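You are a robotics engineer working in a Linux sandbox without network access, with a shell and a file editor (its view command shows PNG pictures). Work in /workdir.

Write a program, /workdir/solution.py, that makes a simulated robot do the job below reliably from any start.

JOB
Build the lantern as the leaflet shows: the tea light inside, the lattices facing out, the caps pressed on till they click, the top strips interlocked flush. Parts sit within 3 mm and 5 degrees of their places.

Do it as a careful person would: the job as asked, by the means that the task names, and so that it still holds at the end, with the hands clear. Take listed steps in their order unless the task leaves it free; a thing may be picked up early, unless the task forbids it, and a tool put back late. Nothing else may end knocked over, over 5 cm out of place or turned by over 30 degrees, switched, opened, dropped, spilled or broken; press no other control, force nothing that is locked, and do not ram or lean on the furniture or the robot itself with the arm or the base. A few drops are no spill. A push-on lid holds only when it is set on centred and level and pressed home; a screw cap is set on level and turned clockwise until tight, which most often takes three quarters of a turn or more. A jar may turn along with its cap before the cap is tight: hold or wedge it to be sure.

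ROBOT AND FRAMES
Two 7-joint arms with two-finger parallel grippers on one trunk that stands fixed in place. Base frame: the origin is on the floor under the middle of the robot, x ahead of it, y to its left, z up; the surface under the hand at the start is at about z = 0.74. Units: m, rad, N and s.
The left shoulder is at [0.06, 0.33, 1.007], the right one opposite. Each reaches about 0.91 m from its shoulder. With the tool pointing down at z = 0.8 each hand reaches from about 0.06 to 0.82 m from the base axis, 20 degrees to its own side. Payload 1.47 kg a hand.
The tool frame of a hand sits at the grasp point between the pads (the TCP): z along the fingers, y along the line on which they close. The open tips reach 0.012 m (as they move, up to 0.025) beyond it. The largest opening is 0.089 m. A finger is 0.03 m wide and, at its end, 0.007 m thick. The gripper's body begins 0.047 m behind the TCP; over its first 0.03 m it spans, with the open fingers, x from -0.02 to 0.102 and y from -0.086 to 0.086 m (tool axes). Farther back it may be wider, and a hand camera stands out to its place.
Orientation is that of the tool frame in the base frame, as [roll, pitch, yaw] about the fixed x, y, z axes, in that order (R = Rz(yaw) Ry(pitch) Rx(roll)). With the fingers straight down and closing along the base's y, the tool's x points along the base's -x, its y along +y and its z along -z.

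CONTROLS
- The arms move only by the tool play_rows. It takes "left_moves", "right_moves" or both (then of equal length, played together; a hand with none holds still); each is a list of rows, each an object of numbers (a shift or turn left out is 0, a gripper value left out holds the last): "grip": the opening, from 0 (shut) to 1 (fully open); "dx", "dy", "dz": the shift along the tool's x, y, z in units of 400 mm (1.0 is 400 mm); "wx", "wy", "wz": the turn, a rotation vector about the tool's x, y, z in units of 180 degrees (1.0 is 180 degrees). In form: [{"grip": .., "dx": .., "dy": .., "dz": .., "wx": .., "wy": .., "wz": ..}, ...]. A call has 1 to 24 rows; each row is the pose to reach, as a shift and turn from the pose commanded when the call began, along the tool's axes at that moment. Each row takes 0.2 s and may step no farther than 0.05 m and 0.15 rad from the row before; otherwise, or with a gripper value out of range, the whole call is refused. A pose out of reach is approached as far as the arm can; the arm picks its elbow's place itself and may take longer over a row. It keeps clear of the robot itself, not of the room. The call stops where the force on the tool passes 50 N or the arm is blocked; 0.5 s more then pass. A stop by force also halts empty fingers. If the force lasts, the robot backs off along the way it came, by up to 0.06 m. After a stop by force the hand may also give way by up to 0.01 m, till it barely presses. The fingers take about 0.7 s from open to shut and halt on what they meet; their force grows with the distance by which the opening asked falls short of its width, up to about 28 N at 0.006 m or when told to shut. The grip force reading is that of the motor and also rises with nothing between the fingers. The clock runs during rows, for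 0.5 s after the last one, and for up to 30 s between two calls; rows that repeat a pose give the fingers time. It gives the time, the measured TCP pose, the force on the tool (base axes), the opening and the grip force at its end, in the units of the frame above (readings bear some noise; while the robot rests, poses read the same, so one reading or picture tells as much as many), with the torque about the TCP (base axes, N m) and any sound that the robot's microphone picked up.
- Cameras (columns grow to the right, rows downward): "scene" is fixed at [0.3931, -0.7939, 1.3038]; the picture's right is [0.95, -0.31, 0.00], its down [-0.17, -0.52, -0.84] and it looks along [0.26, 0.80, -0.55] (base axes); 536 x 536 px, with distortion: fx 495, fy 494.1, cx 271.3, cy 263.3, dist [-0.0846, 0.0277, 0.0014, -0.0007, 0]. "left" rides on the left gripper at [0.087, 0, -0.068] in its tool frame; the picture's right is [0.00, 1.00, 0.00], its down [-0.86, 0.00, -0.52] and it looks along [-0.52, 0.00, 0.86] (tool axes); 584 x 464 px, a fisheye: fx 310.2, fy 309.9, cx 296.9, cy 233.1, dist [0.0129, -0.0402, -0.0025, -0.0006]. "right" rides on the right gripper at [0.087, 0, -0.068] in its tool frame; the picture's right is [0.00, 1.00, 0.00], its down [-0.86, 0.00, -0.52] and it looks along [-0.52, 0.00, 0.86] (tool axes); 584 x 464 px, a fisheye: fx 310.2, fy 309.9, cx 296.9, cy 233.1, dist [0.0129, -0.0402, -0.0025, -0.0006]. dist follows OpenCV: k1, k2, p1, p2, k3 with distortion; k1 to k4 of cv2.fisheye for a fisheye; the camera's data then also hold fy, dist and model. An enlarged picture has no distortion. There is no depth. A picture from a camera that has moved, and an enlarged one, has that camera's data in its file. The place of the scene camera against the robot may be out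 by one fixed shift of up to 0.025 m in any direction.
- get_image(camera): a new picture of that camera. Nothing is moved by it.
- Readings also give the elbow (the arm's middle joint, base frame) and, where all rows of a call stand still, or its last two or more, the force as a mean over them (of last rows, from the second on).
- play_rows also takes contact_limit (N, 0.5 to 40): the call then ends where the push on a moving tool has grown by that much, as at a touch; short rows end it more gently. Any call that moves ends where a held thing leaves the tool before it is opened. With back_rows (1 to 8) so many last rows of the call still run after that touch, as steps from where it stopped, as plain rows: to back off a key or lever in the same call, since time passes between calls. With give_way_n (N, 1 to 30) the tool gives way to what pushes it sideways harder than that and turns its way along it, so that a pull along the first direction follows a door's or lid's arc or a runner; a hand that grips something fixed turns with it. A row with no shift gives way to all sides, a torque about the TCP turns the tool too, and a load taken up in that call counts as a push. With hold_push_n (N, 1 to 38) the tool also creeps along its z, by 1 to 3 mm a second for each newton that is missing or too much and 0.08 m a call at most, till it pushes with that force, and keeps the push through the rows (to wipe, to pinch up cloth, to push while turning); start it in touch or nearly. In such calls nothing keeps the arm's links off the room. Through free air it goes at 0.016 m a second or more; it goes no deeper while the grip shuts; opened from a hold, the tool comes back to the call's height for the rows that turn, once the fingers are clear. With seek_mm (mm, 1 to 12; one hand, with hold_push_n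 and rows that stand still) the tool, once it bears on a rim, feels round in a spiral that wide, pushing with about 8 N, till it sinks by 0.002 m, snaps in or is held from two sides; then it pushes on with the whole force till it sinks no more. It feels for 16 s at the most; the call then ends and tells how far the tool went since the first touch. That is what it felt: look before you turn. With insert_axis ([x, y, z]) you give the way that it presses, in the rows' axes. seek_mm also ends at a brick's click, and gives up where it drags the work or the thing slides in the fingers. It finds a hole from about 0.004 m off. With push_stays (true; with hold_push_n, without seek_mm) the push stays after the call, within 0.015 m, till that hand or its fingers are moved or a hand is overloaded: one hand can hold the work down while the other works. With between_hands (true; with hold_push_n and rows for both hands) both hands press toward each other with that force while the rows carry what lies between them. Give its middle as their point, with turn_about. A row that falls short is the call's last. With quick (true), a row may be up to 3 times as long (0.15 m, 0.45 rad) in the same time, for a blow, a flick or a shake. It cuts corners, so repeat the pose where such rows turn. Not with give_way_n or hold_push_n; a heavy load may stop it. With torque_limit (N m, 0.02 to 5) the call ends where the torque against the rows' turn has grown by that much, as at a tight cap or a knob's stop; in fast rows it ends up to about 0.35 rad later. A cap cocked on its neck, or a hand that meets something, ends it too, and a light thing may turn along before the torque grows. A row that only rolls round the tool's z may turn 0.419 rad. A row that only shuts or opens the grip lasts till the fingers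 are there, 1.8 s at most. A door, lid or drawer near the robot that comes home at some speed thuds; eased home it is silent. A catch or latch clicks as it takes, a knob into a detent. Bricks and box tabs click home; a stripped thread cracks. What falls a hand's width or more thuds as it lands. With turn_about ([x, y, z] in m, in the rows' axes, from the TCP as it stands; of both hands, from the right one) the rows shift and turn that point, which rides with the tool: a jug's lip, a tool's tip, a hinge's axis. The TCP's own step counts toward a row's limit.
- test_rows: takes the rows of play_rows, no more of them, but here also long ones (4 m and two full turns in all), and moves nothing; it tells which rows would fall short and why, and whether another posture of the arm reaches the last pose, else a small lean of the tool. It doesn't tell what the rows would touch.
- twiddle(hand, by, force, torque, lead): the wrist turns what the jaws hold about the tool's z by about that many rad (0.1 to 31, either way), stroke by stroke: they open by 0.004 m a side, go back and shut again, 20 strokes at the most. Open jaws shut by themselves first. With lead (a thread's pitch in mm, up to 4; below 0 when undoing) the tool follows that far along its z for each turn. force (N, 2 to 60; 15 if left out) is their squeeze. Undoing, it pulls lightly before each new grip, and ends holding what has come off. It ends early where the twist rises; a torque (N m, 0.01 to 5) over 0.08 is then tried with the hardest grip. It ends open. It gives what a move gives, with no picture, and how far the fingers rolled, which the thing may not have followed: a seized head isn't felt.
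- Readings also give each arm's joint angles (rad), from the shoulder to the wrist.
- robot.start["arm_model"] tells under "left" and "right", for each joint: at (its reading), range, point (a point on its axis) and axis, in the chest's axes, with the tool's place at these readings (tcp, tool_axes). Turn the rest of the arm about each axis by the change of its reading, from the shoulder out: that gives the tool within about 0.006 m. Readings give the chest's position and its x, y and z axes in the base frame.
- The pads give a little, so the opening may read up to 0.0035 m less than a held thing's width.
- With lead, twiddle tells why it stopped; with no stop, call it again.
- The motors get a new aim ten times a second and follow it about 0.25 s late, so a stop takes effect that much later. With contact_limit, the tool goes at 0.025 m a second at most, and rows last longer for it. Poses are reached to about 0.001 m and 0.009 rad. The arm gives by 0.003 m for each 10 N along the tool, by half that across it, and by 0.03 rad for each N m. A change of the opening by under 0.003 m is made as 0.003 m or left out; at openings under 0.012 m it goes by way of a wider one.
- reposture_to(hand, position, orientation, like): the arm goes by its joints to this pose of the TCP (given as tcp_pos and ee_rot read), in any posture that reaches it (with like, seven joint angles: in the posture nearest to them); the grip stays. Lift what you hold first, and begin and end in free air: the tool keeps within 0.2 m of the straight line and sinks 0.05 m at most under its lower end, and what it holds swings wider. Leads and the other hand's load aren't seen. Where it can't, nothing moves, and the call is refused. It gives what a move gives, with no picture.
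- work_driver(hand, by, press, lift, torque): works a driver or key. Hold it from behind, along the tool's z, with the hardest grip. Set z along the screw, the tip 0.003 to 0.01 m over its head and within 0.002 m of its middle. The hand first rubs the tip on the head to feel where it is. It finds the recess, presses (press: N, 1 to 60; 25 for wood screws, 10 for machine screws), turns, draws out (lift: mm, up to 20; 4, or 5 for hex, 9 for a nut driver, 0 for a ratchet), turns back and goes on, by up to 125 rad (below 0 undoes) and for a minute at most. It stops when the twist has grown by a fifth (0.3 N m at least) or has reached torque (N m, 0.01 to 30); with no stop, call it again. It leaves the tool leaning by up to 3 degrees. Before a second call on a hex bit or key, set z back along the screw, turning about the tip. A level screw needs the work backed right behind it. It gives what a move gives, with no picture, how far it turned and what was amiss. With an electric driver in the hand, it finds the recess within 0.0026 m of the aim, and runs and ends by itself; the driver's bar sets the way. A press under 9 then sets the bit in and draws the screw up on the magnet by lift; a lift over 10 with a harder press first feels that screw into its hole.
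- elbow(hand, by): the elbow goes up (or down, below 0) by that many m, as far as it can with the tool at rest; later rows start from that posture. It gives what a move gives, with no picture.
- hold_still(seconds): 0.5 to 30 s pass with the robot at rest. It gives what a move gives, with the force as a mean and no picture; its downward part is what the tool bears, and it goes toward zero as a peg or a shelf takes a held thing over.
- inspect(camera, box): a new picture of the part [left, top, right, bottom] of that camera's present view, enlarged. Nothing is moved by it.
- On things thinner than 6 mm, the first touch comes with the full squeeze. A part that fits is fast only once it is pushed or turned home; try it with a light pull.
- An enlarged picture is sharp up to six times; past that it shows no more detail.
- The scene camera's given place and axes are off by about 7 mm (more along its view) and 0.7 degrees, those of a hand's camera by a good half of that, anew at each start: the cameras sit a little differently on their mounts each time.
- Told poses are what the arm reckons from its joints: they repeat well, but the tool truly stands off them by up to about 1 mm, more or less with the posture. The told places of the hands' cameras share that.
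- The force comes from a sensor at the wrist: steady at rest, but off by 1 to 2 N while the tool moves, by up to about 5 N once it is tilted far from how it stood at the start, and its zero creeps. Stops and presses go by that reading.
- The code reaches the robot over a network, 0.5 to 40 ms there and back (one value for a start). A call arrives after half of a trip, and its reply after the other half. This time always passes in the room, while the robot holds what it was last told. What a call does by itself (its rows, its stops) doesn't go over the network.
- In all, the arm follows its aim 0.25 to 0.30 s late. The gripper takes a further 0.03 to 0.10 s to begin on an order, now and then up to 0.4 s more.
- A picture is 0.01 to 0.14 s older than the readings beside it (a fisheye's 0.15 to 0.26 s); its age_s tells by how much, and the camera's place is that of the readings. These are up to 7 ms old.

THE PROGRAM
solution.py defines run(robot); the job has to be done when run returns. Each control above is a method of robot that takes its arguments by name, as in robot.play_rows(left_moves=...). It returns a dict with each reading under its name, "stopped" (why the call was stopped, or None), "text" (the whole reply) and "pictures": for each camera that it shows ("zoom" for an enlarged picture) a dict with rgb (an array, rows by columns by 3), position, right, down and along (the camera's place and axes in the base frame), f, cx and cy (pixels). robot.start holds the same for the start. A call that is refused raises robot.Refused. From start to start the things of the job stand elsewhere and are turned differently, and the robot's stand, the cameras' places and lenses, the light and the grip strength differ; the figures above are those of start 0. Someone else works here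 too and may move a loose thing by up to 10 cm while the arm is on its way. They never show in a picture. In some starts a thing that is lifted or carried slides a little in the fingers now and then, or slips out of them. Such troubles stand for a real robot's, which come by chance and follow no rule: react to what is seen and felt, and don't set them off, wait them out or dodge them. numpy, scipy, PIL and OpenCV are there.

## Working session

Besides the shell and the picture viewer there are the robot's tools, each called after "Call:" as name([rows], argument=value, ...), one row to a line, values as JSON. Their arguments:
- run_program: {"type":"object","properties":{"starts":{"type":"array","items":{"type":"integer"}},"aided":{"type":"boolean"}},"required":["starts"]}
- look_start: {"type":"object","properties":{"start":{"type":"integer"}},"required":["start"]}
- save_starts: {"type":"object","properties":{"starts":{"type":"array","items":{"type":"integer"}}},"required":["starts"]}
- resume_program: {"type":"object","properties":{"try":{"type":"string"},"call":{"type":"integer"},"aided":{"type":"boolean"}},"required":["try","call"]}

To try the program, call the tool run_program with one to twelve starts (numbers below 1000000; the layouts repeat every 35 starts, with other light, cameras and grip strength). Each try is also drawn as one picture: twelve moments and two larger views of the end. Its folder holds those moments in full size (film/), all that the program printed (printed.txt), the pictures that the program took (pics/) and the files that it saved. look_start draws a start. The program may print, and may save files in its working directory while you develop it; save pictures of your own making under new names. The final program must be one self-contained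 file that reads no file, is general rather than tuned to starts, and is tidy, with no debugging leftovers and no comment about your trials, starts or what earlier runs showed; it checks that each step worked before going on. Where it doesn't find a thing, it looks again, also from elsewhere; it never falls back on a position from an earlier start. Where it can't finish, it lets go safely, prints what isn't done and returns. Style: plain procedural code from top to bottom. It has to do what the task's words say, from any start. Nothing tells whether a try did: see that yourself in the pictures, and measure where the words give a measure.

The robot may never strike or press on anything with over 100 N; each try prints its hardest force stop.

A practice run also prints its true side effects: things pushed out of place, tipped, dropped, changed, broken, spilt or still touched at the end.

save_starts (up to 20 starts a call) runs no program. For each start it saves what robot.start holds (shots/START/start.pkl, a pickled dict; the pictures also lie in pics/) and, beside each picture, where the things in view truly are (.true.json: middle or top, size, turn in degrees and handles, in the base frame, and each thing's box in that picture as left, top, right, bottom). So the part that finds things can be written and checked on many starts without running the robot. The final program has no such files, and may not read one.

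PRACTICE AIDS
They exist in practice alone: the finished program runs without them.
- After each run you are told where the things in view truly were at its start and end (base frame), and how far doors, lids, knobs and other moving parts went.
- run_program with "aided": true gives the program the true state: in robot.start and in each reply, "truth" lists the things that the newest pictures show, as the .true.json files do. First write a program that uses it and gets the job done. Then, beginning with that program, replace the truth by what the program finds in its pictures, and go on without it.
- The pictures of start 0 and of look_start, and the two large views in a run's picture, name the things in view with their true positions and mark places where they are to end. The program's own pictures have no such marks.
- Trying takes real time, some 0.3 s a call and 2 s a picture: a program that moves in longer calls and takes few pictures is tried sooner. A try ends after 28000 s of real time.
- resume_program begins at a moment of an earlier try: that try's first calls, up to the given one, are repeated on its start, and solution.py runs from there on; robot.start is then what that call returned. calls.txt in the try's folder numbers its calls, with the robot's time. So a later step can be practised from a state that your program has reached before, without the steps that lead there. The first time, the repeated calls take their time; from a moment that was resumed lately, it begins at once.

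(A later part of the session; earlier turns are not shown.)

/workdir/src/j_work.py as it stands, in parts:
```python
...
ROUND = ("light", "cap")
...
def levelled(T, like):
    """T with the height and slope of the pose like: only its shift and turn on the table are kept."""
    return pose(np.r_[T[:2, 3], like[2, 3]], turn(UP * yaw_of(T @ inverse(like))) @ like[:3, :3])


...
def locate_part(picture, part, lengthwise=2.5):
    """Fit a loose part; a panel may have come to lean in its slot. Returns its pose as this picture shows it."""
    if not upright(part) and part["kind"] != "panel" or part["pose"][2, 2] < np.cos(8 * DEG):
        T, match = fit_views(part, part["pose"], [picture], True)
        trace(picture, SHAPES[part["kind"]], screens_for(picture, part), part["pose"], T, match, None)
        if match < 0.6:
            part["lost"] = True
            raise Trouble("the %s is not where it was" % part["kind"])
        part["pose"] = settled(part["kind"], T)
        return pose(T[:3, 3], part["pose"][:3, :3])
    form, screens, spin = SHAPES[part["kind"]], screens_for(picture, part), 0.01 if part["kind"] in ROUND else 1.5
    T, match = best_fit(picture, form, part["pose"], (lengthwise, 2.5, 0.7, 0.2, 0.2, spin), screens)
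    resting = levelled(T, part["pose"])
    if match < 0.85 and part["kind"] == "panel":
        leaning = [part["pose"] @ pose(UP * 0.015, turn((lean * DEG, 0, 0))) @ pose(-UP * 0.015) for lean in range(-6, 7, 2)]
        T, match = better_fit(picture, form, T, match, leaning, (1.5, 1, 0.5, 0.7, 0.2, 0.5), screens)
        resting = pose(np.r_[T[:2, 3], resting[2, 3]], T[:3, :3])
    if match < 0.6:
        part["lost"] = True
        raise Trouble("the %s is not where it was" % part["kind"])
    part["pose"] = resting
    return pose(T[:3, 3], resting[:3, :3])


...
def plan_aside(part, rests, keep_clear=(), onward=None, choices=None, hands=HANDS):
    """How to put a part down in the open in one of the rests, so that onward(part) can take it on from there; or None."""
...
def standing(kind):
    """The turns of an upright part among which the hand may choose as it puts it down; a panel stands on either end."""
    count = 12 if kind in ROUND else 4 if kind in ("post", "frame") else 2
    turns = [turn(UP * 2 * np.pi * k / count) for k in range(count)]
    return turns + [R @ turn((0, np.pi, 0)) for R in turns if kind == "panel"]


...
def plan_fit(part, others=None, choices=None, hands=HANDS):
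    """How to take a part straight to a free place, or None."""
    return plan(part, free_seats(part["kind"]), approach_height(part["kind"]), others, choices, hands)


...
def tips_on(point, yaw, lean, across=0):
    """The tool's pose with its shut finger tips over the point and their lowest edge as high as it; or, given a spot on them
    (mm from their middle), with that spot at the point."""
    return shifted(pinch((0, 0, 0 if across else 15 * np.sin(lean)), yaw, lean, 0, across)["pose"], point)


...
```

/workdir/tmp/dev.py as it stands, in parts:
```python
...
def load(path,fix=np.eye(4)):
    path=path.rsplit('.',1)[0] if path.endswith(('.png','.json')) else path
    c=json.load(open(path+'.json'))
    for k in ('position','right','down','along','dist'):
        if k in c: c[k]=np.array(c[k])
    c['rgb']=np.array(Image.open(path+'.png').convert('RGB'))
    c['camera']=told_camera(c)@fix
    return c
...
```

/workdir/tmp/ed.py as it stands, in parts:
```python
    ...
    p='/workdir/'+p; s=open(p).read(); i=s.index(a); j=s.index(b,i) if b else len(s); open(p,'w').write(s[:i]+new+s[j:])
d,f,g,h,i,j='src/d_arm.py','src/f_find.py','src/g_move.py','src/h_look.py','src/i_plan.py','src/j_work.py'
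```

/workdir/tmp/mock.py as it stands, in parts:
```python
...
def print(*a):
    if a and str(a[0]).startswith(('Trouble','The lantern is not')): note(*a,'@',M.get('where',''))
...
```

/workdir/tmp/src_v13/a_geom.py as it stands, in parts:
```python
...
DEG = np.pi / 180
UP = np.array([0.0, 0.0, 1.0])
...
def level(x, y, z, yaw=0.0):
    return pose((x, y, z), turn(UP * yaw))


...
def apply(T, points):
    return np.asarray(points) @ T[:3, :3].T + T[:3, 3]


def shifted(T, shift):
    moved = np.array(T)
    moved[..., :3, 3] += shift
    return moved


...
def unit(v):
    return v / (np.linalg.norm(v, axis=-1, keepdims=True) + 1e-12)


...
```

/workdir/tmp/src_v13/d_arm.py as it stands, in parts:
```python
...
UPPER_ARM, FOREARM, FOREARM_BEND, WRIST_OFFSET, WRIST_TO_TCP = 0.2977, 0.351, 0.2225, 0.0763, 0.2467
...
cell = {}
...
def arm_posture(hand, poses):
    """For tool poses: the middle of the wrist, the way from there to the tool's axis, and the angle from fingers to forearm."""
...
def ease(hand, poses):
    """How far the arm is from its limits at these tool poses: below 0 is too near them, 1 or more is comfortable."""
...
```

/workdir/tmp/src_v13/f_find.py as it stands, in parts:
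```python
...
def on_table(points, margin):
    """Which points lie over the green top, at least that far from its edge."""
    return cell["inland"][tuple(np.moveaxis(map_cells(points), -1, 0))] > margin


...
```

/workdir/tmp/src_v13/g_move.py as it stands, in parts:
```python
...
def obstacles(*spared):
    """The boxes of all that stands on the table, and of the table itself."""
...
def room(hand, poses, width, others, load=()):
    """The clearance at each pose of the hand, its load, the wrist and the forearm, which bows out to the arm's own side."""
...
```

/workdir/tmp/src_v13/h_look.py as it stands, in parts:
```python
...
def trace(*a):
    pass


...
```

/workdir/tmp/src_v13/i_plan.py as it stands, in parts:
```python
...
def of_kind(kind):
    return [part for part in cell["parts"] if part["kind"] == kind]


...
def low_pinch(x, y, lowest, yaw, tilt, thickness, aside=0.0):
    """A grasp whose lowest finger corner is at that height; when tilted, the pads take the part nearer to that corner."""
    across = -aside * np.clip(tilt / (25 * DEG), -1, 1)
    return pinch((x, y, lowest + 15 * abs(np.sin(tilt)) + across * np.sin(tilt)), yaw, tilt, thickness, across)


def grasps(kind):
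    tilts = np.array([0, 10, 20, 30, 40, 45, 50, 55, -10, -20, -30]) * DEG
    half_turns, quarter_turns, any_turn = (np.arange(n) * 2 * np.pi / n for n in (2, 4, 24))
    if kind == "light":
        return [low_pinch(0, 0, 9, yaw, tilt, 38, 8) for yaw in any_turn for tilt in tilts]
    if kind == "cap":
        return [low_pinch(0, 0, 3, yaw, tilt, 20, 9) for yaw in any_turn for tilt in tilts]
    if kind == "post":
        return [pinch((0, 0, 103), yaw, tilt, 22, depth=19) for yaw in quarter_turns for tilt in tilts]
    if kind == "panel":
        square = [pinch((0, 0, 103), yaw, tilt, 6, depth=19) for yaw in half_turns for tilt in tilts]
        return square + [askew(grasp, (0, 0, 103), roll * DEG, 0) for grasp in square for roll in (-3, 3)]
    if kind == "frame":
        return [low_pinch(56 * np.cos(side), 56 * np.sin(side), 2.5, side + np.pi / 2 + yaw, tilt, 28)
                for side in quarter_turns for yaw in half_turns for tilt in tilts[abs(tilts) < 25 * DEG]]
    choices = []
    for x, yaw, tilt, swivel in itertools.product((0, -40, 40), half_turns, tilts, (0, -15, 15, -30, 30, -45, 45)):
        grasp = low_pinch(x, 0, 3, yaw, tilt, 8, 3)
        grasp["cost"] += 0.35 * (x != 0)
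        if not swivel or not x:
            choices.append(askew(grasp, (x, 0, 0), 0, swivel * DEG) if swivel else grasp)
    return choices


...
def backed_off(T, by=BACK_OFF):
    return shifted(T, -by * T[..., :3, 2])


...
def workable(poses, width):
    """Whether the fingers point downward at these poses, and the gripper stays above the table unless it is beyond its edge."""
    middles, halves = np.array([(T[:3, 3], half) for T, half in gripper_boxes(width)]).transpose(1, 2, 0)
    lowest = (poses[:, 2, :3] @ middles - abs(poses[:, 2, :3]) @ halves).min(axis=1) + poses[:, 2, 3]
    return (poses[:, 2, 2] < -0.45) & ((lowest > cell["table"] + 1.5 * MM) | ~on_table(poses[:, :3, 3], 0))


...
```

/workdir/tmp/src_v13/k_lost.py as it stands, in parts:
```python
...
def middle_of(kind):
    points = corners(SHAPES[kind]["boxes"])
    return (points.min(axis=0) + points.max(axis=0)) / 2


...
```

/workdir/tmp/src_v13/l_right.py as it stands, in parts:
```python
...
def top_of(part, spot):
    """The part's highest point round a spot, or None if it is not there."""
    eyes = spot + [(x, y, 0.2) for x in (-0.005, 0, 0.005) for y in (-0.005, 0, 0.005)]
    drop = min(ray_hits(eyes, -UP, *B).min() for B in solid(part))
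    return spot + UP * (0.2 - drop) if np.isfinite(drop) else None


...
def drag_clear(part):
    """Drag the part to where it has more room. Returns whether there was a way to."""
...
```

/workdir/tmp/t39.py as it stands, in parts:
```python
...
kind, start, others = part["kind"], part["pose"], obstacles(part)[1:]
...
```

```bash
cd /workdir; tail -50 runs/069_start980023/printed.txt | cut -c1-200; python - <<'E'
import pickle, numpy as np
L=pickle.load(open('runs/069_start980023/log.pkl','rb'))
for k in range(268,292):
    n,a,q=L[k]
    print(k,n,q.get('right_tcp_pos'),q.get('right_ee_rot'),q.get('right_width'),q.get('right_contact_force'),q.get('stopped'), q.get('right_joint angles'), [ (t['centre']) for t in q.get('truth',[]) if 'cap' in t['name']] if n!='play_rows' else '')
E
```

```text
287 Trouble: the cap is not in the fingers
268 play_rows [0.3306, -0.5999, 1.1202] [-3.14, 0.006, -0.698] 0.0887 [-0.1, -0.1, -0.5] None [-0.731, -0.304, -0.044, 1.909, -0.012, 1.539, -0.073] 
269 play_rows [0.3306, -0.5999, 1.1202] [-3.14, 0.006, -0.698] 0.0887 [-0.3, 0.0, -0.6] None [-0.731, -0.304, -0.044, 1.909, -0.012, 1.539, -0.073] 
270 play_rows [0.3306, -0.5999, 1.1202] [-3.14, 0.006, -0.698] 0.0887 [-0.7, -0.1, -0.5] None [-0.731, -0.304, -0.044, 1.909, -0.012, 1.539, -0.073] 
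271 inspect None None None None None None [[0.54, -0.11, 0.749]]
272 play_rows [0.3306, -0.6, 1.1202] [-3.14, 0.006, -0.698] 0.0887 [-0.4, 0.0, -0.4] None [-0.731, -0.304, -0.044, 1.909, -0.012, 1.539, -0.073] 
273 play_rows [0.3306, -0.6, 1.1202] [-3.14, 0.006, -0.698] 0.0887 [-0.6, -0.3, -0.5] None [-0.731, -0.304, -0.044, 1.909, -0.012, 1.539, -0.073] 
274 inspect None None None None None None [[0.54, -0.11, 0.749]]
275 play_rows [0.3306, -0.6, 1.1202] [-3.14, 0.006, -0.698] 0.0887 [-0.6, -0.2, -0.7] None [-0.731, -0.304, -0.044, 1.909, -0.012, 1.539, -0.073] 
276 play_rows [0.3306, -0.6, 1.1202] [-3.14, 0.006, -0.698] 0.0887 [-0.5, -0.4, -0.9] stopped in row 20 (left hand): the force on the tool changed by as much as was asked; the commanded pose now lies on the row's line, as far along as the tool got [-0.731, -0.304, -0.044, 1.909, -0.012, 1.539, -0.073] 
277 play_rows [0.3306, -0.6, 1.1202] [-3.14, 0.006, -0.698] 0.0887 [-0.6, -0.4, -0.8] None [-0.731, -0.304, -0.044, 1.909, -0.012, 1.539, -0.073] 
278 play_rows [0.3306, -0.6, 1.1202] [-3.14, 0.006, -0.698] 0.0887 [-0.5, -0.2, -0.9] None [-0.731, -0.304, -0.044, 1.909, -0.012, 1.539, -0.073] 
279 inspect None None None None None None [[0.54, -0.11, 0.749]]
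280 play_rows [0.3307, -0.5998, 1.1202] [-3.14, 0.006, -0.698] 0.0887 [-0.6, 0.0, -0.3] None [-0.731, -0.304, -0.044, 1.909, -0.012, 1.539, -0.073] 
281 play_rows [0.8323, -0.0443, 0.8308] [-3.136, -0.783, 0.0] 0.0339 [-0.3, -1.4, -0.4] None [0.307, 1.08, 0.105, 1.059, -0.946, 0.387, 1.101] 
282 play_rows [0.8332, -0.0444, 0.8017] [-3.136, -0.784, -0.002] 0.0339 [-1.1, -1.2, 0.4] None [0.323, 1.143, 0.072, 1.023, -0.958, 0.356, 1.136] 
283 inspect None None None None None None [[0.54, -0.11, 0.749]]
284 play_rows [0.842, -0.0473, 0.7973] [3.138, -0.785, 0.007] 0.0339 [-0.8, -2.2, -0.5] None [0.312, 1.19, 0.087, 0.955, -0.937, 0.375, 1.091] 
285 play_rows [0.8631, -0.048, 0.7765] [3.136, -0.785, 0.007] 0.0339 [-0.7, -1.5, -0.2] None [0.309, 1.384, 0.14, 0.675, -0.864, 0.445, 0.949] 
286 play_rows [0.8631, -0.0476, 0.776] [3.136, -0.784, 0.007] 0.0 [-0.7, -1.9, -0.4] None [0.309, 1.386, 0.14, 0.672, -0.862, 0.447, 0.948] 
287 play_rows [0.3798, -0.4368, 1.1003] [3.03, -0.543, 0.218] 0.0887 [-0.6, -1.6, -0.6] None [-0.168, -0.925, -0.197, 2.569, 0.017, 0.962, -0.522] 
288 play_rows [0.38, -0.4368, 1.1004] [3.03, -0.541, 0.218] 0.0887 [-0.4, -1.3, -0.8] None [-0.168, -0.925, -0.197, 2.569, 0.017, 0.962, -0.522] 
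289 get_image None None None None None None [[0.54, -0.11, 0.749]]
290 play_rows [0.5811, -0.4567, 1.0596] [-3.043, -0.005, -1.558] 0.0887 [-0.8, -0.4, -0.7] None [-0.367, 0.115, 0.129, 1.662, 0.003, 1.269, 1.318] 
291 get_image None None None None None None [[0.54, -0.11, 0.749]]
```

```bash
cd /workdir && cat tmp/x_trace.py; tail -70 runs/069_start980023/trace.txt | cut -c1-200; ls runs/069_start980023 | tail -22
```

```text
from PIL import Image as _Image
_N = [0]
def trace(picture, form, screens, guess, T, match, pivot):
    kind = next((k for k, v in SHAPES.items() if v is form), "lantern")
    pv = guess if pivot is None else pivot
    d = to_vector(inverse(pv) @ T @ inverse(guess) @ pv) / ([MM] * 3 + [DEG] * 3)
    if "n" not in picture:
        _N[0] += 1; picture["n"] = _N[0]; picture["k"] = 0
        picture["im"] = np.clip(picture["rgb"] * 1.3, 0, 255).astype(np.uint8)
    print("    #%d %s m=%.2f" % (picture["n"], kind.replace(" ", "_"), match), d)
    p, n, w = visible_edges(picture, form, T, screens)
    col = [(255, 0, 0), (0, 255, 255), (255, 255, 0), (255, 0, 255), (0, 255, 0)][picture["k"] % 5]; picture["k"] += 1
    for u in (project(picture, apply(T, p)) if len(p) else []):
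        cv2.circle(picture["im"], (int(u[0] * 16), int(u[1] * 16)), 12, col, -1, cv2.LINE_AA, 4)
    _Image.fromarray(picture["im"]).save("ov_%03d.jpg" % picture["n"], quality=88)
    FITS.append(dict(n=picture["n"], kind=kind, guess=guess, T=T, match=match, pivot=pivot, screens=screens))
    if picture["n"] not in PICS:
        PICS[picture["n"]] = {k: v for k, v in picture.items() if k not in ("im", "edge_maps", "tints", "rgb", "roughness")}
        PICS[picture["n"]]["png"] = cv2.imencode(".jpg", picture["rgb"], [cv2.IMWRITE_JPEG_QUALITY, 96])[1]
FITS, PICS = [], {}
import builtins as _b
_LOGF = open("trace.txt", "w")
def print(*a):
    _b.print(*a, file=_LOGF, flush=True)
    if str(a[0]).startswith(("Trouble", "The lantern", "!")): _b.print(len(LOG), *a)
_run0 = run
def run(robot):
    import pickle
    try: _run0(robot)
    finally:
        pickle.dump((FITS, PICS), open("fits.pkl", "wb"))
        import resource; print("RSS", resource.getrusage(0).ru_maxrss // 1024)
        print("WALL", {k: round(v) for k, v in WALL.items()})
    #48 panel m=0.93 [ 0.99 -0.6  -0.11  0.13 -0.02 -0.34]
  width 0.0061 [0.1, 0.2, 0.3] 27.3
panel left 0
    #49 lantern m=0.93 [ 0.13 -1.02 -1.18  0.01  0.02  0.  ]
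    #49 lantern m=0.96 [-0.12 -0.03  0.01  0.05  0.01  0.03]
    #49 panel m=0.99 [-0.71  1.18  0.86 -0.12 -0.12 -0.09]
  align [ 0.8   0.92 -0.05  4.67 -1.61 -0.6 ]
    #50 lantern m=0.95 [ 0.07 -0.15 -1.54 -0.04  0.03 -0.01]
    #50 lantern m=0.97 [-0.09  0.    0.06  0.03  0.   -0.16]
    #50 panel m=0.96 [-0.15  1.28  0.49 -0.07  0.01 -0.1 ]
  align [-0.69  0.09 -0.75  2.58 -1.2  -4.24]
  down 3 0.6 [0.0, 0.0, 0.5]
    #51 lantern m=0.92 [ 0.31 -0.29 -0.38  0.03  0.04 -0.14]
    #51 lantern m=0.99 [-0.48 -0.02 -0.34  0.01  0.07  0.11]
    #51 panel m=0.97 [-0.08 -0.51 -0.09 -0.09 -0.03  0.09]
  seat 0.97 [-0.08 -0.51 -0.09 -0.09 -0.03  0.09]
== call 264 step t=478 wall=489
    #52 frame m=0.98 [ 0.14  0.05 -2.81 -0.12  0.06 -0.09]
  width 0.0281 [-0.2, 0.2, 0.0] 28.0
frame left 0
    #53 lantern m=0.89 [-0.09  0.12 -0.8   0.03 -0.07 -0.09]
    #53 frame m=0.98 [ 0.11  1.09 -1.78 -0.09  0.29  0.04]
  align [-0.89 -0.63 -6.6  -5.67  1.72 -2.92]
    #54 lantern m=0.87 [ 0.08 -0.48 -0.88  0.01 -0.03  0.04]
    #54 frame m=0.98 [ 0.04  1.06 -1.8  -0.06  0.29  0.03]
  align [-0.3  -0.04  0.53 -6.46  0.87 -2.43]
  down 3 0.5 [-0.1, 0.1, 0.3]
    #55 lantern m=0.88 [-0.19  0.15 -1.09 -0.05  0.02  0.11]
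    #55 frame m=0.97 [-0.1   0.12 -0.01 -0.01  0.05  0.  ]
  seat 0.97 [-0.1   0.12 -0.01 -0.01  0.05  0.  ]
== call 280 step t=504 wall=517
    #56 cap m=1.00 [ 0.29 -0.68  4.22 -0.06  0.25 -0.  ]
  width 0.0 [-0.7, -1.9, -0.4] 22.9
Trouble: the cap is not in the fingers
== call 287 step t=519 wall=526
  unwind right [-1.34 -0.35  0.44  1.91  0.14  1.55 -0.23] 1.0
  spots [[0.887, -0.047, 0.752], [0.855, -0.555, 0.931], [0.922, 0.072, 0.825]] [11.74  4.44  2.42]
  filling 0.54 16
  filling 0.08 34
  filling -0.28 23
  filling 0.05 22
  unwind left [-1.05 -0.32  0.21  1.92  0.07  1.53 -0.15] 1.0
  filling 0.82 19
  fits [1.05 1.05 1.05 1.05 1.   1.   1.   1.  ] 1.05
    #57 cap m=1.05 [ 0.  0.  0. -0.  0.  0.]
    #58 cap m=1.05 [ 0.  0.  0. -0.  0.  0.]
    #59 cap m=1.05 [ 0.  0.  0. -0.  0.  0.]
    #60 cap m=1.05 [ 0.  0.  0. -0.  0.  0.]
found cap 1.05 [0.8886, -0.0483, 0.75] [ 0. -0.  1.] False
  unwind right [-1.08 -0.31  0.24  1.91  0.08  1.54 -0.16] 1.0
    #61 cap m=0.81 [ 1.8  -1.61  0.87  0.02 -0.    0.  ]
  width 0.02 [0.2, 0.2, 0.2] 28.4
cap left 3
    #62 lantern m=0.84 [-0.83  0.12 -0.96 -0.05 -0.09 -0.21]
    #62 lantern m=0.89 [ 0.09 -0.04 -0.04  0.06 -0.03  0.1 ]
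    #62 cap m=0.98 [-0.34  1.11  0.59 -0.    0.04  0.  ]
  align [-1.62 -1.28 -4.13  2.12  1.1  -0.  ]
    #63 lantern m=0.86 [-0.06  0.03 -0.65 -0.08 -0.05  0.1 ]
    #63 lantern m=0.91 [ 0.01 -0.03 -0.04  0.06 -0.04  0.04]
    #63 cap m=1.00 [-0.28  1.17  0.59 -0.01  0.05  0.  ]
  align [ 0.24 -0.53 -0.12  1.68  0.1   0.  ]
  down 3 3.0 [0.0, 0.1, 0.5]
    #64 lantern m=0.87 [-0.01  0.17 -0.62  0.01 -0.15 -0.05]
    #64 lantern m=0.93 [ 0.01 -0.04 -0.05  0.05 -0.07  0.05]
    #64 cap m=0.90 [-0.41  0.01  2.79  0.03  0.11 -0.  ]
  seat 0.9 [-0.41  0.01  2.79  0.03  0.11 -0.  ]
== call 352 step t=684 wall=683
RSS 283
WALL {'play_rows': 526, 'reposture_to': 5, 'get_image': 25, 'inspect': 40}
stopped early
ov_062.jpg
ov_063.jpg
ov_064.jpg
pics
printed.txt
snap_0004.pkl
snap_0038.pkl
snap_0082.pkl
snap_0098.pkl
snap_0114.pkl
snap_0140.pkl
snap_0155.pkl
snap_0177.pkl
snap_0200.pkl
snap_0221.pkl
snap_0245.pkl
snap_0264.pkl
snap_0280.pkl
snap_0287.pkl
snap_0352.pkl
solution.py
trace.txt
```

```bash
cd /workdir && python - <<'E'
import glob,re,numpy as np,collections
D=collections.defaultdict(list)
for f in sorted(glob.glob('runs/0[4-6]*/trace.txt')):
    L=open(f).read().split('\n')
    for k,l in enumerate(L):
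        if l.startswith('  width') and k>0:
            j=k-1; touched=False
            if L[j].startswith('  touched'): touched=True; j-=1
            m=re.match(r'\s+#\d+ (\S+) m=(\S+) \[(.*)\]',L[j])
            if m:
                v=[float(x) for x in m.group(3).split()]
                D[m.group(1)].append((v[2],float(m.group(2)),touched,float(l.split()[1]),f))
for k,v in D.items():
    z=np.array([a[0] for a in v])
    print(k,len(v),np.percentile(z,[0,1,5,25,50,75,95,99,100]).round(1),'touched',sum(a[2] for a in v))
v=D['cap']
for a in sorted(v,reverse=True)[:14]: print(a)
print([ (a[0],a[4][5:20]) for a in v if a[2]])
print([ (a[0],a[4][5:20]) for a in v if a[3]<0.015])
E
```

```text
cap 226 [-2.4 -0.9 -0.5  0.3  0.8  1.3  2.2  3.9  4.2] touched 1
panel 171 [-2.2 -1.2 -1.  -0.5 -0.2  0.   0.6  1.6  6.9] touched 0
light 66 [-2.2 -1.8 -0.6  0.9  1.4  1.9  2.8  3.4  3.7] touched 0
post 191 [-4.4 -2.  -1.5 -0.8 -0.1  0.4  1.5  1.9  2.3] touched 0
frame 49 [-2.8 -2.6 -2.2 -1.1 -0.3  0.1  1.1  1.8  1.8] touched 0
lower_strip 116 [-2.9 -2.4 -1.9 -0.9 -0.4  0.1  0.8  2.5  3.4] touched 1
upper_strip 118 [-4.4 -2.9 -1.8 -0.9 -0.4  0.2  1.2  2.   2.3] touched 1
(4.22, 1.0, False, 0.0, 'runs/069_start980023/trace.txt')
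(3.98, 1.0, False, 0.0198, 'runs/053_start407/trace.txt')
(3.95, 0.99, False, 0.0197, 'runs/043_start330/trace.txt')
(3.94, 0.93, False, 0.0196, 'runs/043_start328/trace.txt')
(3.88, 0.99, False, 0.0199, 'runs/061_start875022/trace.txt')
(3.86, 1.0, False, 0.0196, 'runs/053_start391/trace.txt')
(3.53, 1.0, False, 0.0201, 'runs/052_start346/trace.txt')
(2.82, 0.89, False, 0.0196, 'runs/043_start332/trace.txt')
(2.61, 0.82, False, 0.0196, 'runs/043_start332/trace.txt')
(2.45, 0.82, False, 0.0199, 'runs/043_start326/trace.txt')
(2.34, 0.86, False, 0.0195, 'runs/052_start346/trace.txt')
(2.25, 0.88, False, 0.0198, 'runs/059_start525019/trace.txt')
(2.08, 0.83, False, 0.02, 'runs/050_start332/trace.txt')
(2.07, 0.79, False, 0.0196, 'runs/043_start331/trace.txt')
[(-0.79, '043_start330/tr')]
[(1.59, '053_start410/tr'), (4.22, '069_start980023')]
```

View /workdir/runs/069_start980023/ov_056.jpg

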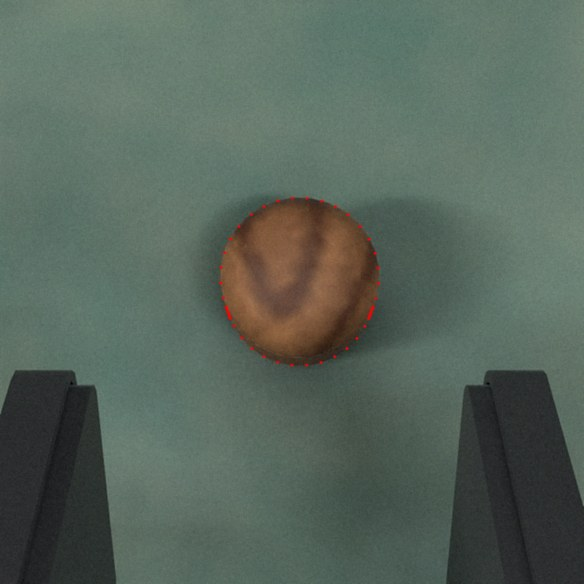

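```bash
cd /workdir && cat > tmp/t80.py <<'E'
import glob,pickle,sys,numpy as np
src=''.join(open(f).read() for f in sorted(glob.glob('src/*.py')))
exec(src); 
def trace(*a): pass
np.set_printoptions(precision=3,suppress=True,linewidth=170)
cell.update(pickle.load(open('runs/069_start980023/snap_0352.pkl','rb')))
print(cell['table'],cell['shoulder'])
for p in of_kind('cap'): print(p['pose'][:3,3],'seat' in p)
cap=max(of_kind('cap'),key=lambda p:p['pose'][0,3])
for tilt in (40,45,50,55,60,65):
  for aside in (9,13):
    best=None
    for yaw in np.arange(24)*np.pi/12:
        g=low_pinch(0,0,3,yaw,tilt*DEG,20,aside)
        T=level(*cap['pose'][:3,3])@g['pose']
        P=np.array([T,backed_off(T),shifted(T,UP*0.01)])
        w,a,s=arm_posture('right',P)
        st=np.linalg.norm(w-cell['shoulder']['right'],axis=1)
        e=ease('right',P).min()
        if best is None or e>best[0]: best=(e,yaw,st,s-FOREARM_BEND,workable(T[None],0.02),room('right',P,0.034,obstacles(cap)))
    print(tilt,aside,best)
E
python tmp/t80.py; python - <<'E'
import pickle,glob
f=sorted(glob.glob('/workdir/shots/*/start.pkl'))[0]
s=pickle.load(open(f,'rb'))
print(s['arm_model']['right']['range'])
E
grep -n -B8 -A3 "width 0.0 " runs/053_start410/trace.txt | cut -c1-160
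```

```text
0.7410262651715342 {'left': array([0.06 , 0.33 , 1.007]), 'right': array([ 0.06 , -0.33 ,  1.007])}
[ 0.889 -0.048  0.741] False
[0.52  0.032 0.741] False
[ 0.5   -0.029  0.741] False
[0.55  0.283 0.902] True
40 9 (np.float64(-0.23355544288865734), np.float64(3.4033920413889427), array([0.656, 0.627, 0.655]), array([0.51 , 0.313, 0.525]), array([ True]), array([0.003, 0.03 , 0.013]))
40 13 (np.float64(-0.28395949348658894), np.float64(3.4033920413889427), array([0.659, 0.63 , 0.658]), array([0.51 , 0.331, 0.525]), array([ True]), array([0.003, 0.03 , 0.013]))
45 9 (np.float64(-0.06634601624138842), np.float64(3.4033920413889427), array([0.646, 0.614, 0.644]), array([0.303, 0.123, 0.296]), array([ True]), array([0.003, 0.03 , 0.013]))
45 13 (np.float64(-0.11027450005808292), np.float64(3.4033920413889427), array([0.649, 0.616, 0.647]), array([0.376, 0.136, 0.338]), array([ True]), array([0.003, 0.03 , 0.013]))
50 9 (np.float64(-0.09220915694822807), np.float64(3.141592653589793), array([0.644, 0.612, 0.643]), array([0.281, 0.113, 0.273]), array([ True]), array([0.003, 0.029, 0.013]))
50 13 (np.float64(-0.08059673355409284), np.float64(3.141592653589793), array([0.647, 0.614, 0.645]), array([0.316, 0.123, 0.301]), array([ True]), array([0.003, 0.029, 0.013]))
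55 9 (np.float64(-0.055627439535690014), np.float64(3.926990816987241), array([0.645, 0.614, 0.643]), array([0.319, 0.149, 0.307]), array([ True]), array([0.003, 0.026, 0.013]))
55 13 (np.float64(-0.0878779317196173), np.float64(3.926990816987241), array([0.647, 0.616, 0.645]), array([0.351, 0.156, 0.33 ]), array([ True]), array([0.003, 0.026, 0.013]))
60 9 (np.float64(-0.15914635683679976), np.float64(2.8797932657906435), array([0.652, 0.622, 0.65 ]), array([0.504, 0.283, 0.512]), array([ True]), array([0.003, 0.022, 0.013]))
60 13 (np.float64(-0.18399699361074662), np.float64(2.8797932657906435), array([0.653, 0.624, 0.651]), array([0.503, 0.289, 0.511]), array([ True]), array([0.003, 0.022, 0.013]))
65 9 (np.float64(-0.10779749957834743), np.float64(2.8797932657906435), array([0.648, 0.618, 0.646]), array([0.452, 0.237, 0.403]), array([False]), array([0.003, 0.009, 0.013]))
65 13 (np.float64(-0.12864459345110676), np.float64(2.8797932657906435), array([0.65 , 0.62 , 0.648]), array([0.475, 0.241, 0.426]), array([False]), array([0.003, 0.009, 0.013]))
[[-3.05433, 3.05433], [-2.02458, 2.05949], [-3.05433, 3.05433], [-0.05236, 3.15905], [-3.05433, 3.05433], [-1.65806, 3.10669], [-3.05433, 3.05433]]
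192-  align [-0.63 -0.15 -0.56  0.72  1.82 -0.63]
193-  down 3 1.1 [0.1, 0.1, 0.0]
194-    #48 lantern m=0.90 [ 0.05 -0.02  0.23 -0.01 -0.03 -0.05]
195-    #48 frame m=0.94 [-0.12  0.24 -0.42 -0.31  0.07 -0.19]
196-  seat 0.94 [-0.12  0.24 -0.42 -0.31  0.07 -0.19]
197-== call 259 step t=492 wall=522
198-  unwind left [-1.18 -0.33  0.31  1.92  0.1   1.54 -0.18] 1.0
199-    #49 cap m=1.00 [-1.82 -0.75  1.59 -0.   -0.01 -0.  ]
200:  width 0.0 [-1.0, -0.5, 2.8] 22.3
201-Trouble: the cap is not in the fingers
202-== call 266 step t=510 wall=532
203-  unwind right [ 2.81 -1.15 -2.33  1.25 -1.43  0.61  1.02] 1.0
```

```bash
cd /workdir && python - <<'E'
import pickle, numpy as np,glob,re
from scipy.spatial.transform import Rotation as Ro
L=pickle.load(open('runs/053_start410/log.pkl','rb'))
for k in range(259,267):
    n,a,q=L[k]
    print(k,n,q.get('right_tcp_pos'),q.get('right_ee_rot'),q.get('right_width'),q.get('right_contact_force'),q.get('stopped'), q.get('right_joint angles'))
c=pickle.load(open('runs/053_start410/snap_0259.pkl','rb'))
print(c['table'],[p['pose'][:3,3] for p in c['parts'] if p['kind']=='cap'])
# all cap grips: tilt, lowest corner height
rows=[]
for f in sorted(glob.glob('runs/0[4-6]*/log.pkl')):
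    try: L=pickle.load(open(f,'rb'))
    except Exception: continue
    for k,(n,a,q) in enumerate(L):
        if n!='play_rows' or k==0: continue
        for h in ('left','right'):
            r=a.get(h+'_moves')
            if r and len(r)==1 and r[0].get('grip')==0 and q[h+'_tcp_pos'][2]<0.79:
                pw=[x[2] for x in L[:k] if h+'_width' in x[2]][-1][h+'_width']
                if abs(pw-0.034)<0.001 and (abs(q[h+'_width']-0.02)<0.002 or q[h+'_width']<0.003):
                    R=Ro.from_euler('xyz',q[h+'_ee_rot']).as_matrix(); t=np.degrees(np.arccos(-R[2,2]))
                    low=q[h+'_tcp_pos'][2]+R[2,2]*0.0253-0.015*abs(R[2,0])
                    rows.append((round(t),round((low-0.74)*1000,1),q[h+'_width'],q[h+'_tcp_pos'][0],f[5:20]))
for r in sorted(rows):
    if r[0]>=28: print(r)
print(np.percentile([r[1] for r in rows if r[0]<28],[0,5,25,50,75,95,100]),len(rows))
E
sed -n 203,225p runs/053_start410/trace.txt | cut -c1-160
```

```text
259 play_rows [0.3294, -0.6001, 1.1183] [-3.138, 0.002, -0.703] 0.0359 [0.5, -0.3, -0.3] None [0.731, -0.817, -0.927, 1.871, -0.635, 1.787, 0.538]
260 reposture_to [0.3294, -0.5999, 1.1184] [-3.138, 0.002, -0.705] 0.0359 [0.4, -0.3, -0.2] None [0.731, -0.817, -0.927, 1.871, -0.635, 1.787, 0.538]
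261 play_rows [0.8555, -0.1618, 0.8032] [-3.14, -0.698, -0.005] 0.0333 [0.2, -0.4, -0.5] None [2.937, -1.26, -2.33, 1.051, -1.494, 0.62, 0.988]
262 inspect None None None None None None
263 play_rows [0.8591, -0.1628, 0.7982] [-3.14, -0.698, -0.005] 0.0333 [0.1, -0.4, -0.5] None [2.948, -1.283, -2.328, 1.019, -1.492, 0.618, 0.972]
264 play_rows [0.8789, -0.1629, 0.7758] [-3.138, -0.698, -0.005] 0.0333 [-0.1, -0.1, -0.6] None [3.026, -1.419, -2.309, 0.801, -1.457, 0.627, 0.857]
265 play_rows [0.8792, -0.1631, 0.7779] [-3.138, -0.702, -0.002] 0.0 [-1.0, -0.5, 2.8] None [3.023, -1.415, -2.306, 0.806, -1.457, 0.623, 0.852]
266 play_rows [0.8294, -0.2017, 0.8062] [-3.098, -0.635, -0.073] 0.0 [0.3, -0.6, -0.4] stopped in row 2 (right hand): the held thing left the tool; the commanded pose is now the measured one [2.805, -1.154, -2.327, 1.246, -1.431, 0.607, 1.018]
0.7409399305171749 [array([ 0.89      , -0.162     ,  0.74093993]), array([ 0.49844361, -0.13039822,  0.74093993]), array([ 0.508     , -0.06      ,  0.74093993]), array([ 0.476     , -0.318     ,  0.74093993])]
(30, np.float64(4.2), 0.0196, 0.8386, '043_start326/lo')
(30, np.float64(4.7), 0.0199, 0.7988, '043_start328/lo')
(30, np.float64(4.9), 0.0196, 0.8085, '043_start319/lo')
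(30, np.float64(5.0), 0.0196, 0.855, '052_start349/lo')
(30, np.float64(5.1), 0.02, 0.8389, '043_start331/lo')
(30, np.float64(5.2), 0.0196, 0.8551, '053_start419/lo')
(30, np.float64(5.8), 0.0195, 0.8098, '057_start350004')
(40, np.float64(4.8), 0.0199, 0.8884, '053_start410/lo')
(40, np.float64(6.2), 0.0201, 0.8798, '052_start340/lo')
(40, np.float64(8.9), 0.0, 0.8792, '053_start410/lo')
(45, np.float64(4.4), 0.0196, 0.862, '053_start408/lo')
(45, np.float64(7.5), 0.0, 0.8631, '069_start980023')
(50, np.float64(2.9), 0.0196, 0.4555, '043_start328/lo')
(50, np.float64(4.3), 0.0195, 0.4072, '052_start346/lo')
(50, np.float64(4.5), 0.0197, 0.3466, '043_start330/lo')
(57, np.float64(1.0), 0.0196, 0.6448, '043_start335/lo')
(59, np.float64(6.6), 0.0195, 0.5512, '052_start346/lo')
(60, np.float64(3.7), 0.0196, 0.4576, '043_start332/lo')
[1.1   3.515 4.2   4.6   5.3   6.4   9.   ] 202
  unwind right [ 2.81 -1.15 -2.33  1.25 -1.43  0.61  1.02] 1.0
  spots [[0.898, -0.163, 0.752], [0.894, -0.015, 0.825], [0.853, -0.652, 0.934]] [11.2   2.7   2.67]
  filling 0.53 30
  filling -0.23 14
  filling -0.06 31
  filling -0.23 18
  filling 0.79 21
  fits [1.05 1.05 1.05 1.05 1.05 1.05 1.05 1.05] 1.05
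    #50 cap m=1.05 [ 0.  0.  0. -0.  0.  0.]
    #51 cap m=1.05 [ 0.  0.  0. -0.  0.  0.]
    #52 cap m=1.05 [ 0.  0.  0. -0.  0.  0.]
    #53 cap m=1.05 [ 0.  0.  0. -0.  0.  0.]
found cap 1.05 [0.8981, -0.1654, 0.7499] [-0. -0.  1.] False
    #54 cap m=1.00 [-0.69 -0.43  0.64  0.01  0.   -0.  ]
  width 0.0199 [0.3, -0.1, 0.4] 27.9
cap right 0
    #55 lantern m=0.88 [ 0.28 -1.64 -0.34 -0.07  0.25 -0.11]
    #55 lantern m=0.92 [ 0.06  0.02 -0.35  0.    0.    0.03]
    #55 cap m=0.92 [ 0.5   0.83 -0.08  0.01  0.51  0.01]
  align [ 0.14 -0.84 -5.73 -7.62 -0.15 -0.  ]
  down 3 2.7 [0.7, 0.4, 0.8]
    #56 lantern m=0.92 [-0.03  0.02 -1.25 -0.12  0.12  0.1 ]
    #56 lantern m=0.98 [-0.04  0.08 -0.13 -0.    0.   -0.17]
```

```bash
cd /workdir && cat > tmp/t81.py <<'E'
import glob,pickle,sys,numpy as np
src=''.join(open(f).read() for f in sorted(glob.glob('src/*.py')))
exec(src); 
def trace(*a): pass
np.set_printoptions(precision=3,suppress=True,linewidth=170)
cell.update(pickle.load(open('runs/069_start980023/snap_0352.pkl','rb')))
cell['reading']=pickle.load(open('runs/069_start980023/log.pkl','rb'))[-1][2]
cell['reading']=[q for n,a,q in pickle.load(open('runs/069_start980023/log.pkl','rb')) if 'left_tcp_pos' in q][-1]
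cap=max(of_kind('cap'),key=lambda p:p['pose'][0,3])
top=top_of(cap,apply(cap['pose'],middle_of('cap'))); print(top,on_table(top[None],0))
for lean,across in [(0.6,0),(0.6,12),(0.7,12),(0.8,12),(0.9,12),(0.7,0),(0.8,0)]:
  for n in (12,24):
    best=None
    for yaw in np.arange(n)*2*np.pi/n:
        T=tips_on(top,yaw,lean,across)
        d=unit((cell['shoulder']['right']-top)*(1,1,0))
        P=np.array([T,shifted(T,0.03*d),shifted(T,UP*0.04),shifted(T,0.03*d+UP*.04)])
        w,a,s=arm_posture('right',P)
        st=np.linalg.norm(w-cell['shoulder']['right'],axis=1)
        e=ease('right',P).min()
        if best is None or e>best[0]: best=(round(e,3),round(yaw,2),st,s-FOREARM_BEND,room('right',P,0.0,obstacles(cap)[1:]))
    print(lean,across,n,best)
def drag(part,way,hand,poses): print('DRAG',len(way),way[-1],hand,poses[0][2,2])
print(drag_clear(cap))
E
python tmp/t81.py; grep -n -A8 "def on_table" src/*.py;  grep -n -A12 "def note_table" src/*.py
```

```text
[ 0.889 -0.048  0.759] [ True]
0.6 0 12 (np.float64(-0.375), np.float64(3.67), array([0.664, 0.635, 0.662, 0.632]), array([0.681, 0.485, 0.74 , 0.532]), array([0.03, 0.03, 0.03, 0.03]))
0.6 0 24 (np.float64(-0.336), np.float64(3.4), array([0.662, 0.632, 0.66 , 0.63 ]), array([0.662, 0.45 , 0.722, 0.499]), array([0.03, 0.03, 0.03, 0.03]))
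0.6 12 12 (np.float64(-0.239), np.float64(3.67), array([0.656, 0.627, 0.653, 0.623]), array([0.657, 0.412, 0.717, 0.457]), array([0.03, 0.03, 0.03, 0.03]))
0.6 12 24 (np.float64(-0.198), np.float64(3.4), array([0.654, 0.624, 0.651, 0.621]), array([0.637, 0.378, 0.698, 0.425]), array([0.03, 0.03, 0.03, 0.03]))
0.7 12 12 (np.float64(-0.024), np.float64(3.67), array([0.643, 0.614, 0.639, 0.609]), array([0.408, 0.216, 0.425, 0.259]), array([0.03, 0.03, 0.03, 0.03]))
0.7 12 24 (np.float64(0.018), np.float64(3.4), array([0.641, 0.611, 0.636, 0.606]), array([0.356, 0.178, 0.379, 0.223]), array([0.03, 0.03, 0.03, 0.03]))
0.8 12 12 (np.float64(-0.043), np.float64(3.14), array([0.639, 0.61 , 0.633, 0.604]), array([0.301, 0.133, 0.315, 0.168]), array([0.03 , 0.025, 0.03 , 0.03 ]))
0.8 12 24 (np.float64(-0.043), np.float64(3.14), array([0.639, 0.61 , 0.633, 0.604]), array([0.301, 0.133, 0.315, 0.168]), array([0.03 , 0.025, 0.03 , 0.03 ]))
0.9 12 12 (np.float64(-0.386), np.float64(3.14), array([0.632, 0.603, 0.625, 0.596]), array([ 0.142, -0.004,  0.154,  0.024]), array([0.02 , 0.012, 0.03 , 0.03 ]))
0.9 12 24 (np.float64(-0.03), np.float64(3.93), array([0.64 , 0.611, 0.634, 0.604]), array([0.308, 0.138, 0.307, 0.16 ]), array([0.03 , 0.025, 0.03 , 0.03 ]))
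0.7 0 12 (np.float64(-0.133), np.float64(3.67), array([0.65 , 0.62 , 0.646, 0.617]), array([0.553, 0.274, 0.536, 0.32 ]), array([0.03, 0.03, 0.03, 0.03]))
0.7 0 24 (np.float64(-0.093), np.float64(3.4), array([0.648, 0.618, 0.644, 0.614]), array([0.473, 0.237, 0.477, 0.284]), array([0.03, 0.03, 0.03, 0.03]))
0.8 0 12 (np.float64(-0.027), np.float64(3.14), array([0.644, 0.614, 0.639, 0.609]), array([0.371, 0.179, 0.384, 0.218]), array([0.03, 0.03, 0.03, 0.03]))
0.8 0 24 (np.float64(-0.027), np.float64(3.14), array([0.644, 0.614, 0.639, 0.609]), array([0.371, 0.179, 0.384, 0.218]), array([0.03, 0.03, 0.03, 0.03]))
False
src/f_find.py:34:def on_table(points, margin):
src/f_find.py-35-    """Which points lie over the green top, at least that far from its edge."""
src/f_find.py-36-    return cell["inland"][tuple(np.moveaxis(map_cells(points), -1, 0))] > margin
src/f_find.py-37-
src/f_find.py-38-
src/f_find.py-39-def outside_by(footprint, x, y):
src/f_find.py-40-    """How far points lie outside a footprint (half length, half width or None if round, half opening), in mm."""
src/f_find.py-41-    length, width, hole = footprint
src/f_find.py-42-    distance = np.hypot(x, y) - length if width is None else np.maximum(abs(x) - length, abs(y) - width)
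src/f_find.py:23:def note_table(area):
src/f_find.py-24-    """Keep the green top's cells, how far each is from its edge, and the table's box, which takes in the wooden border."""
src/f_find.py-25-    middle, size, angle = cv2.minAreaRect(map_points(0)[area][:, :2].astype(np.float32))
src/f_find.py-26-    cell.update(area=area, inland=ndimage.distance_transform_edt(np.pad(area, 1))[1:-1, 1:-1] * MAP_STEP,
src/f_find.py-27-                top=(level(*middle, cell["table"] - 0.05, angle * DEG), np.r_[np.array(size) / 2 + 0.019, 0.05]))
src/f_find.py-28-
src/f_find.py-29-
src/f_find.py-30-def map_cells(points):
src/f_find.py-31-    return np.clip(np.round((points[..., :2] - MAP_CORNER) / MAP_STEP).astype(int), 0, np.array(MAP_SIZE) - 1)
src/f_find.py-32-
src/f_find.py-33-
src/f_find.py-34-def on_table(points, margin):
src/f_find.py-35-    """Which points lie over the green top, at least that far from its edge."""
```

```bash
cd /workdir && python - <<'E'
import re
p='src/j_work.py'; s=open(p).read()
old='''    resting = levelled(T, part["pose"])
    if match < 0.85 and part["kind"] == "panel":'''
new='''    if part["kind"] in ROUND:  # From above only its size tells its height, and fingers that shut too high squeeze it out.
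        sight = T[:3, 3] - picture["camera"][:3, 3]
        T = shifted(T, sight / sight[2] * min(part["pose"][2, 3] - T[2, 3], 0))
    resting = levelled(T, part["pose"])
    if match < 0.85 and part["kind"] == "panel":'''
assert old in s; open(p,'w').write(s.replace(old,new))
p='src/i_plan.py'; s=open(p).read()
old='''        return [low_pinch(0, 0, 3, yaw, tilt, 20, 9) for yaw in any_turn for tilt in tilts]
'''
new='''        return [low_pinch(0, 0, 3, yaw, tilt, 20, 13 if tilt > 35 * DEG else 9) for yaw in any_turn for tilt in tilts]
'''
assert old in s; open(p,'w').write(s.replace(old,new))
E
cat > tmp/t82.py <<'E'
import glob,pickle,sys,numpy as np
src=''.join(open(f).read() for f in sorted(glob.glob('src/*.py')))
exec(src); 
def trace(*a): pass
np.set_printoptions(precision=3,suppress=True,linewidth=170)
cell.update(pickle.load(open('runs/069_start980023/snap_0280.pkl','rb')))
cell['reading']=[q for n,a,q in pickle.load(open('runs/069_start980023/log.pkl','rb')) if 'left_tcp_pos' in q][-1]
cap=max(of_kind('cap'),key=lambda p:p['pose'][0,3])
print(cap['pose'][:3,3])
for dx in np.arange(0,0.02,0.002):
    c=dict(cap,pose=shifted(cap['pose'],(dx,0,0)))
    r=plan_fit(c,obstacles(cap))
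    r2=None if r else plan_aside(c,standing('cap'),onward=plan_fit)
    print(round(c['pose'][0,3],3), r and (r['hand'],round(r['grasp']['cost']/DEG),r['score']), r2 and (r2['hand'],round(r2['grasp']['cost']/DEG)))
E
python tmp/t82.py; python - <<'E'
import glob,pickle,numpy as np
out={}
for f in sorted(glob.glob('/workdir/runs/0[3-6]*/snap_00[34]*.pkl')):
    st=int(f.split('start')[1].split('/')[0])%35
    try: c=pickle.load(open(f,'rb'))
    except Exception: continue
    d=[min(np.hypot(p['pose'][0,3]-0.06,p['pose'][1,3]-y) for y in (-.33,.33)) for p in c['parts'] if p['kind']=='cap' and not p.get('lost')]
    if d: out.setdefault(st,[]).append(round(max(d),3))
print(sorted(((max(v),k,len(v)) for k,v in out.items()),reverse=True))
E
```

```text
[ 0.874 -0.046  0.741]
0.874 ('right', 50, np.float64(-0.4748179295773492)) None
0.876 None None
0.878 None None
0.88 None None
0.882 None None
0.884 None None
0.886 None None
0.888 None None
0.89 None None
0.892 None None
[(np.float64(0.862), 23, 2), (np.float64(0.847), 25, 2), (np.float64(0.814), 4, 6), (np.float64(0.813), 34, 2), (np.float64(0.794), 16, 3), (np.float64(0.791), 21, 2), (np.float64(0.786), 13, 7), (np.float64(0.786), 2, 9), (np.float64(0.785), 22, 2), (np.float64(0.785), 19, 4), (np.float64(0.779), 1, 1), (np.float64(0.774), 18, 1), (np.float64(0.765), 24, 4), (np.float64(0.75), 5, 8), (np.float64(0.748), 11, 5), (np.float64(0.741), 6, 1), (np.float64(0.739), 27, 1), (np.float64(0.721), 31, 2), (np.float64(0.703), 26, 2), (np.float64(0.687), 10, 1), (np.float64(0.685), 15, 5), (np.float64(0.684), 9, 1), (np.float64(0.657), 7, 5), (np.float64(0.649), 32, 2), (np.float64(0.627), 17, 3), (np.float64(0.625), 20, 5), (np.float64(0.62), 14, 4), (np.float64(0.614), 8, 2), (np.float64(0.606), 3, 7), (np.float64(0.553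), 0, 2), (np.float64(0.518), 12, 1), (np.float64(0.467), 28, 2)]
```

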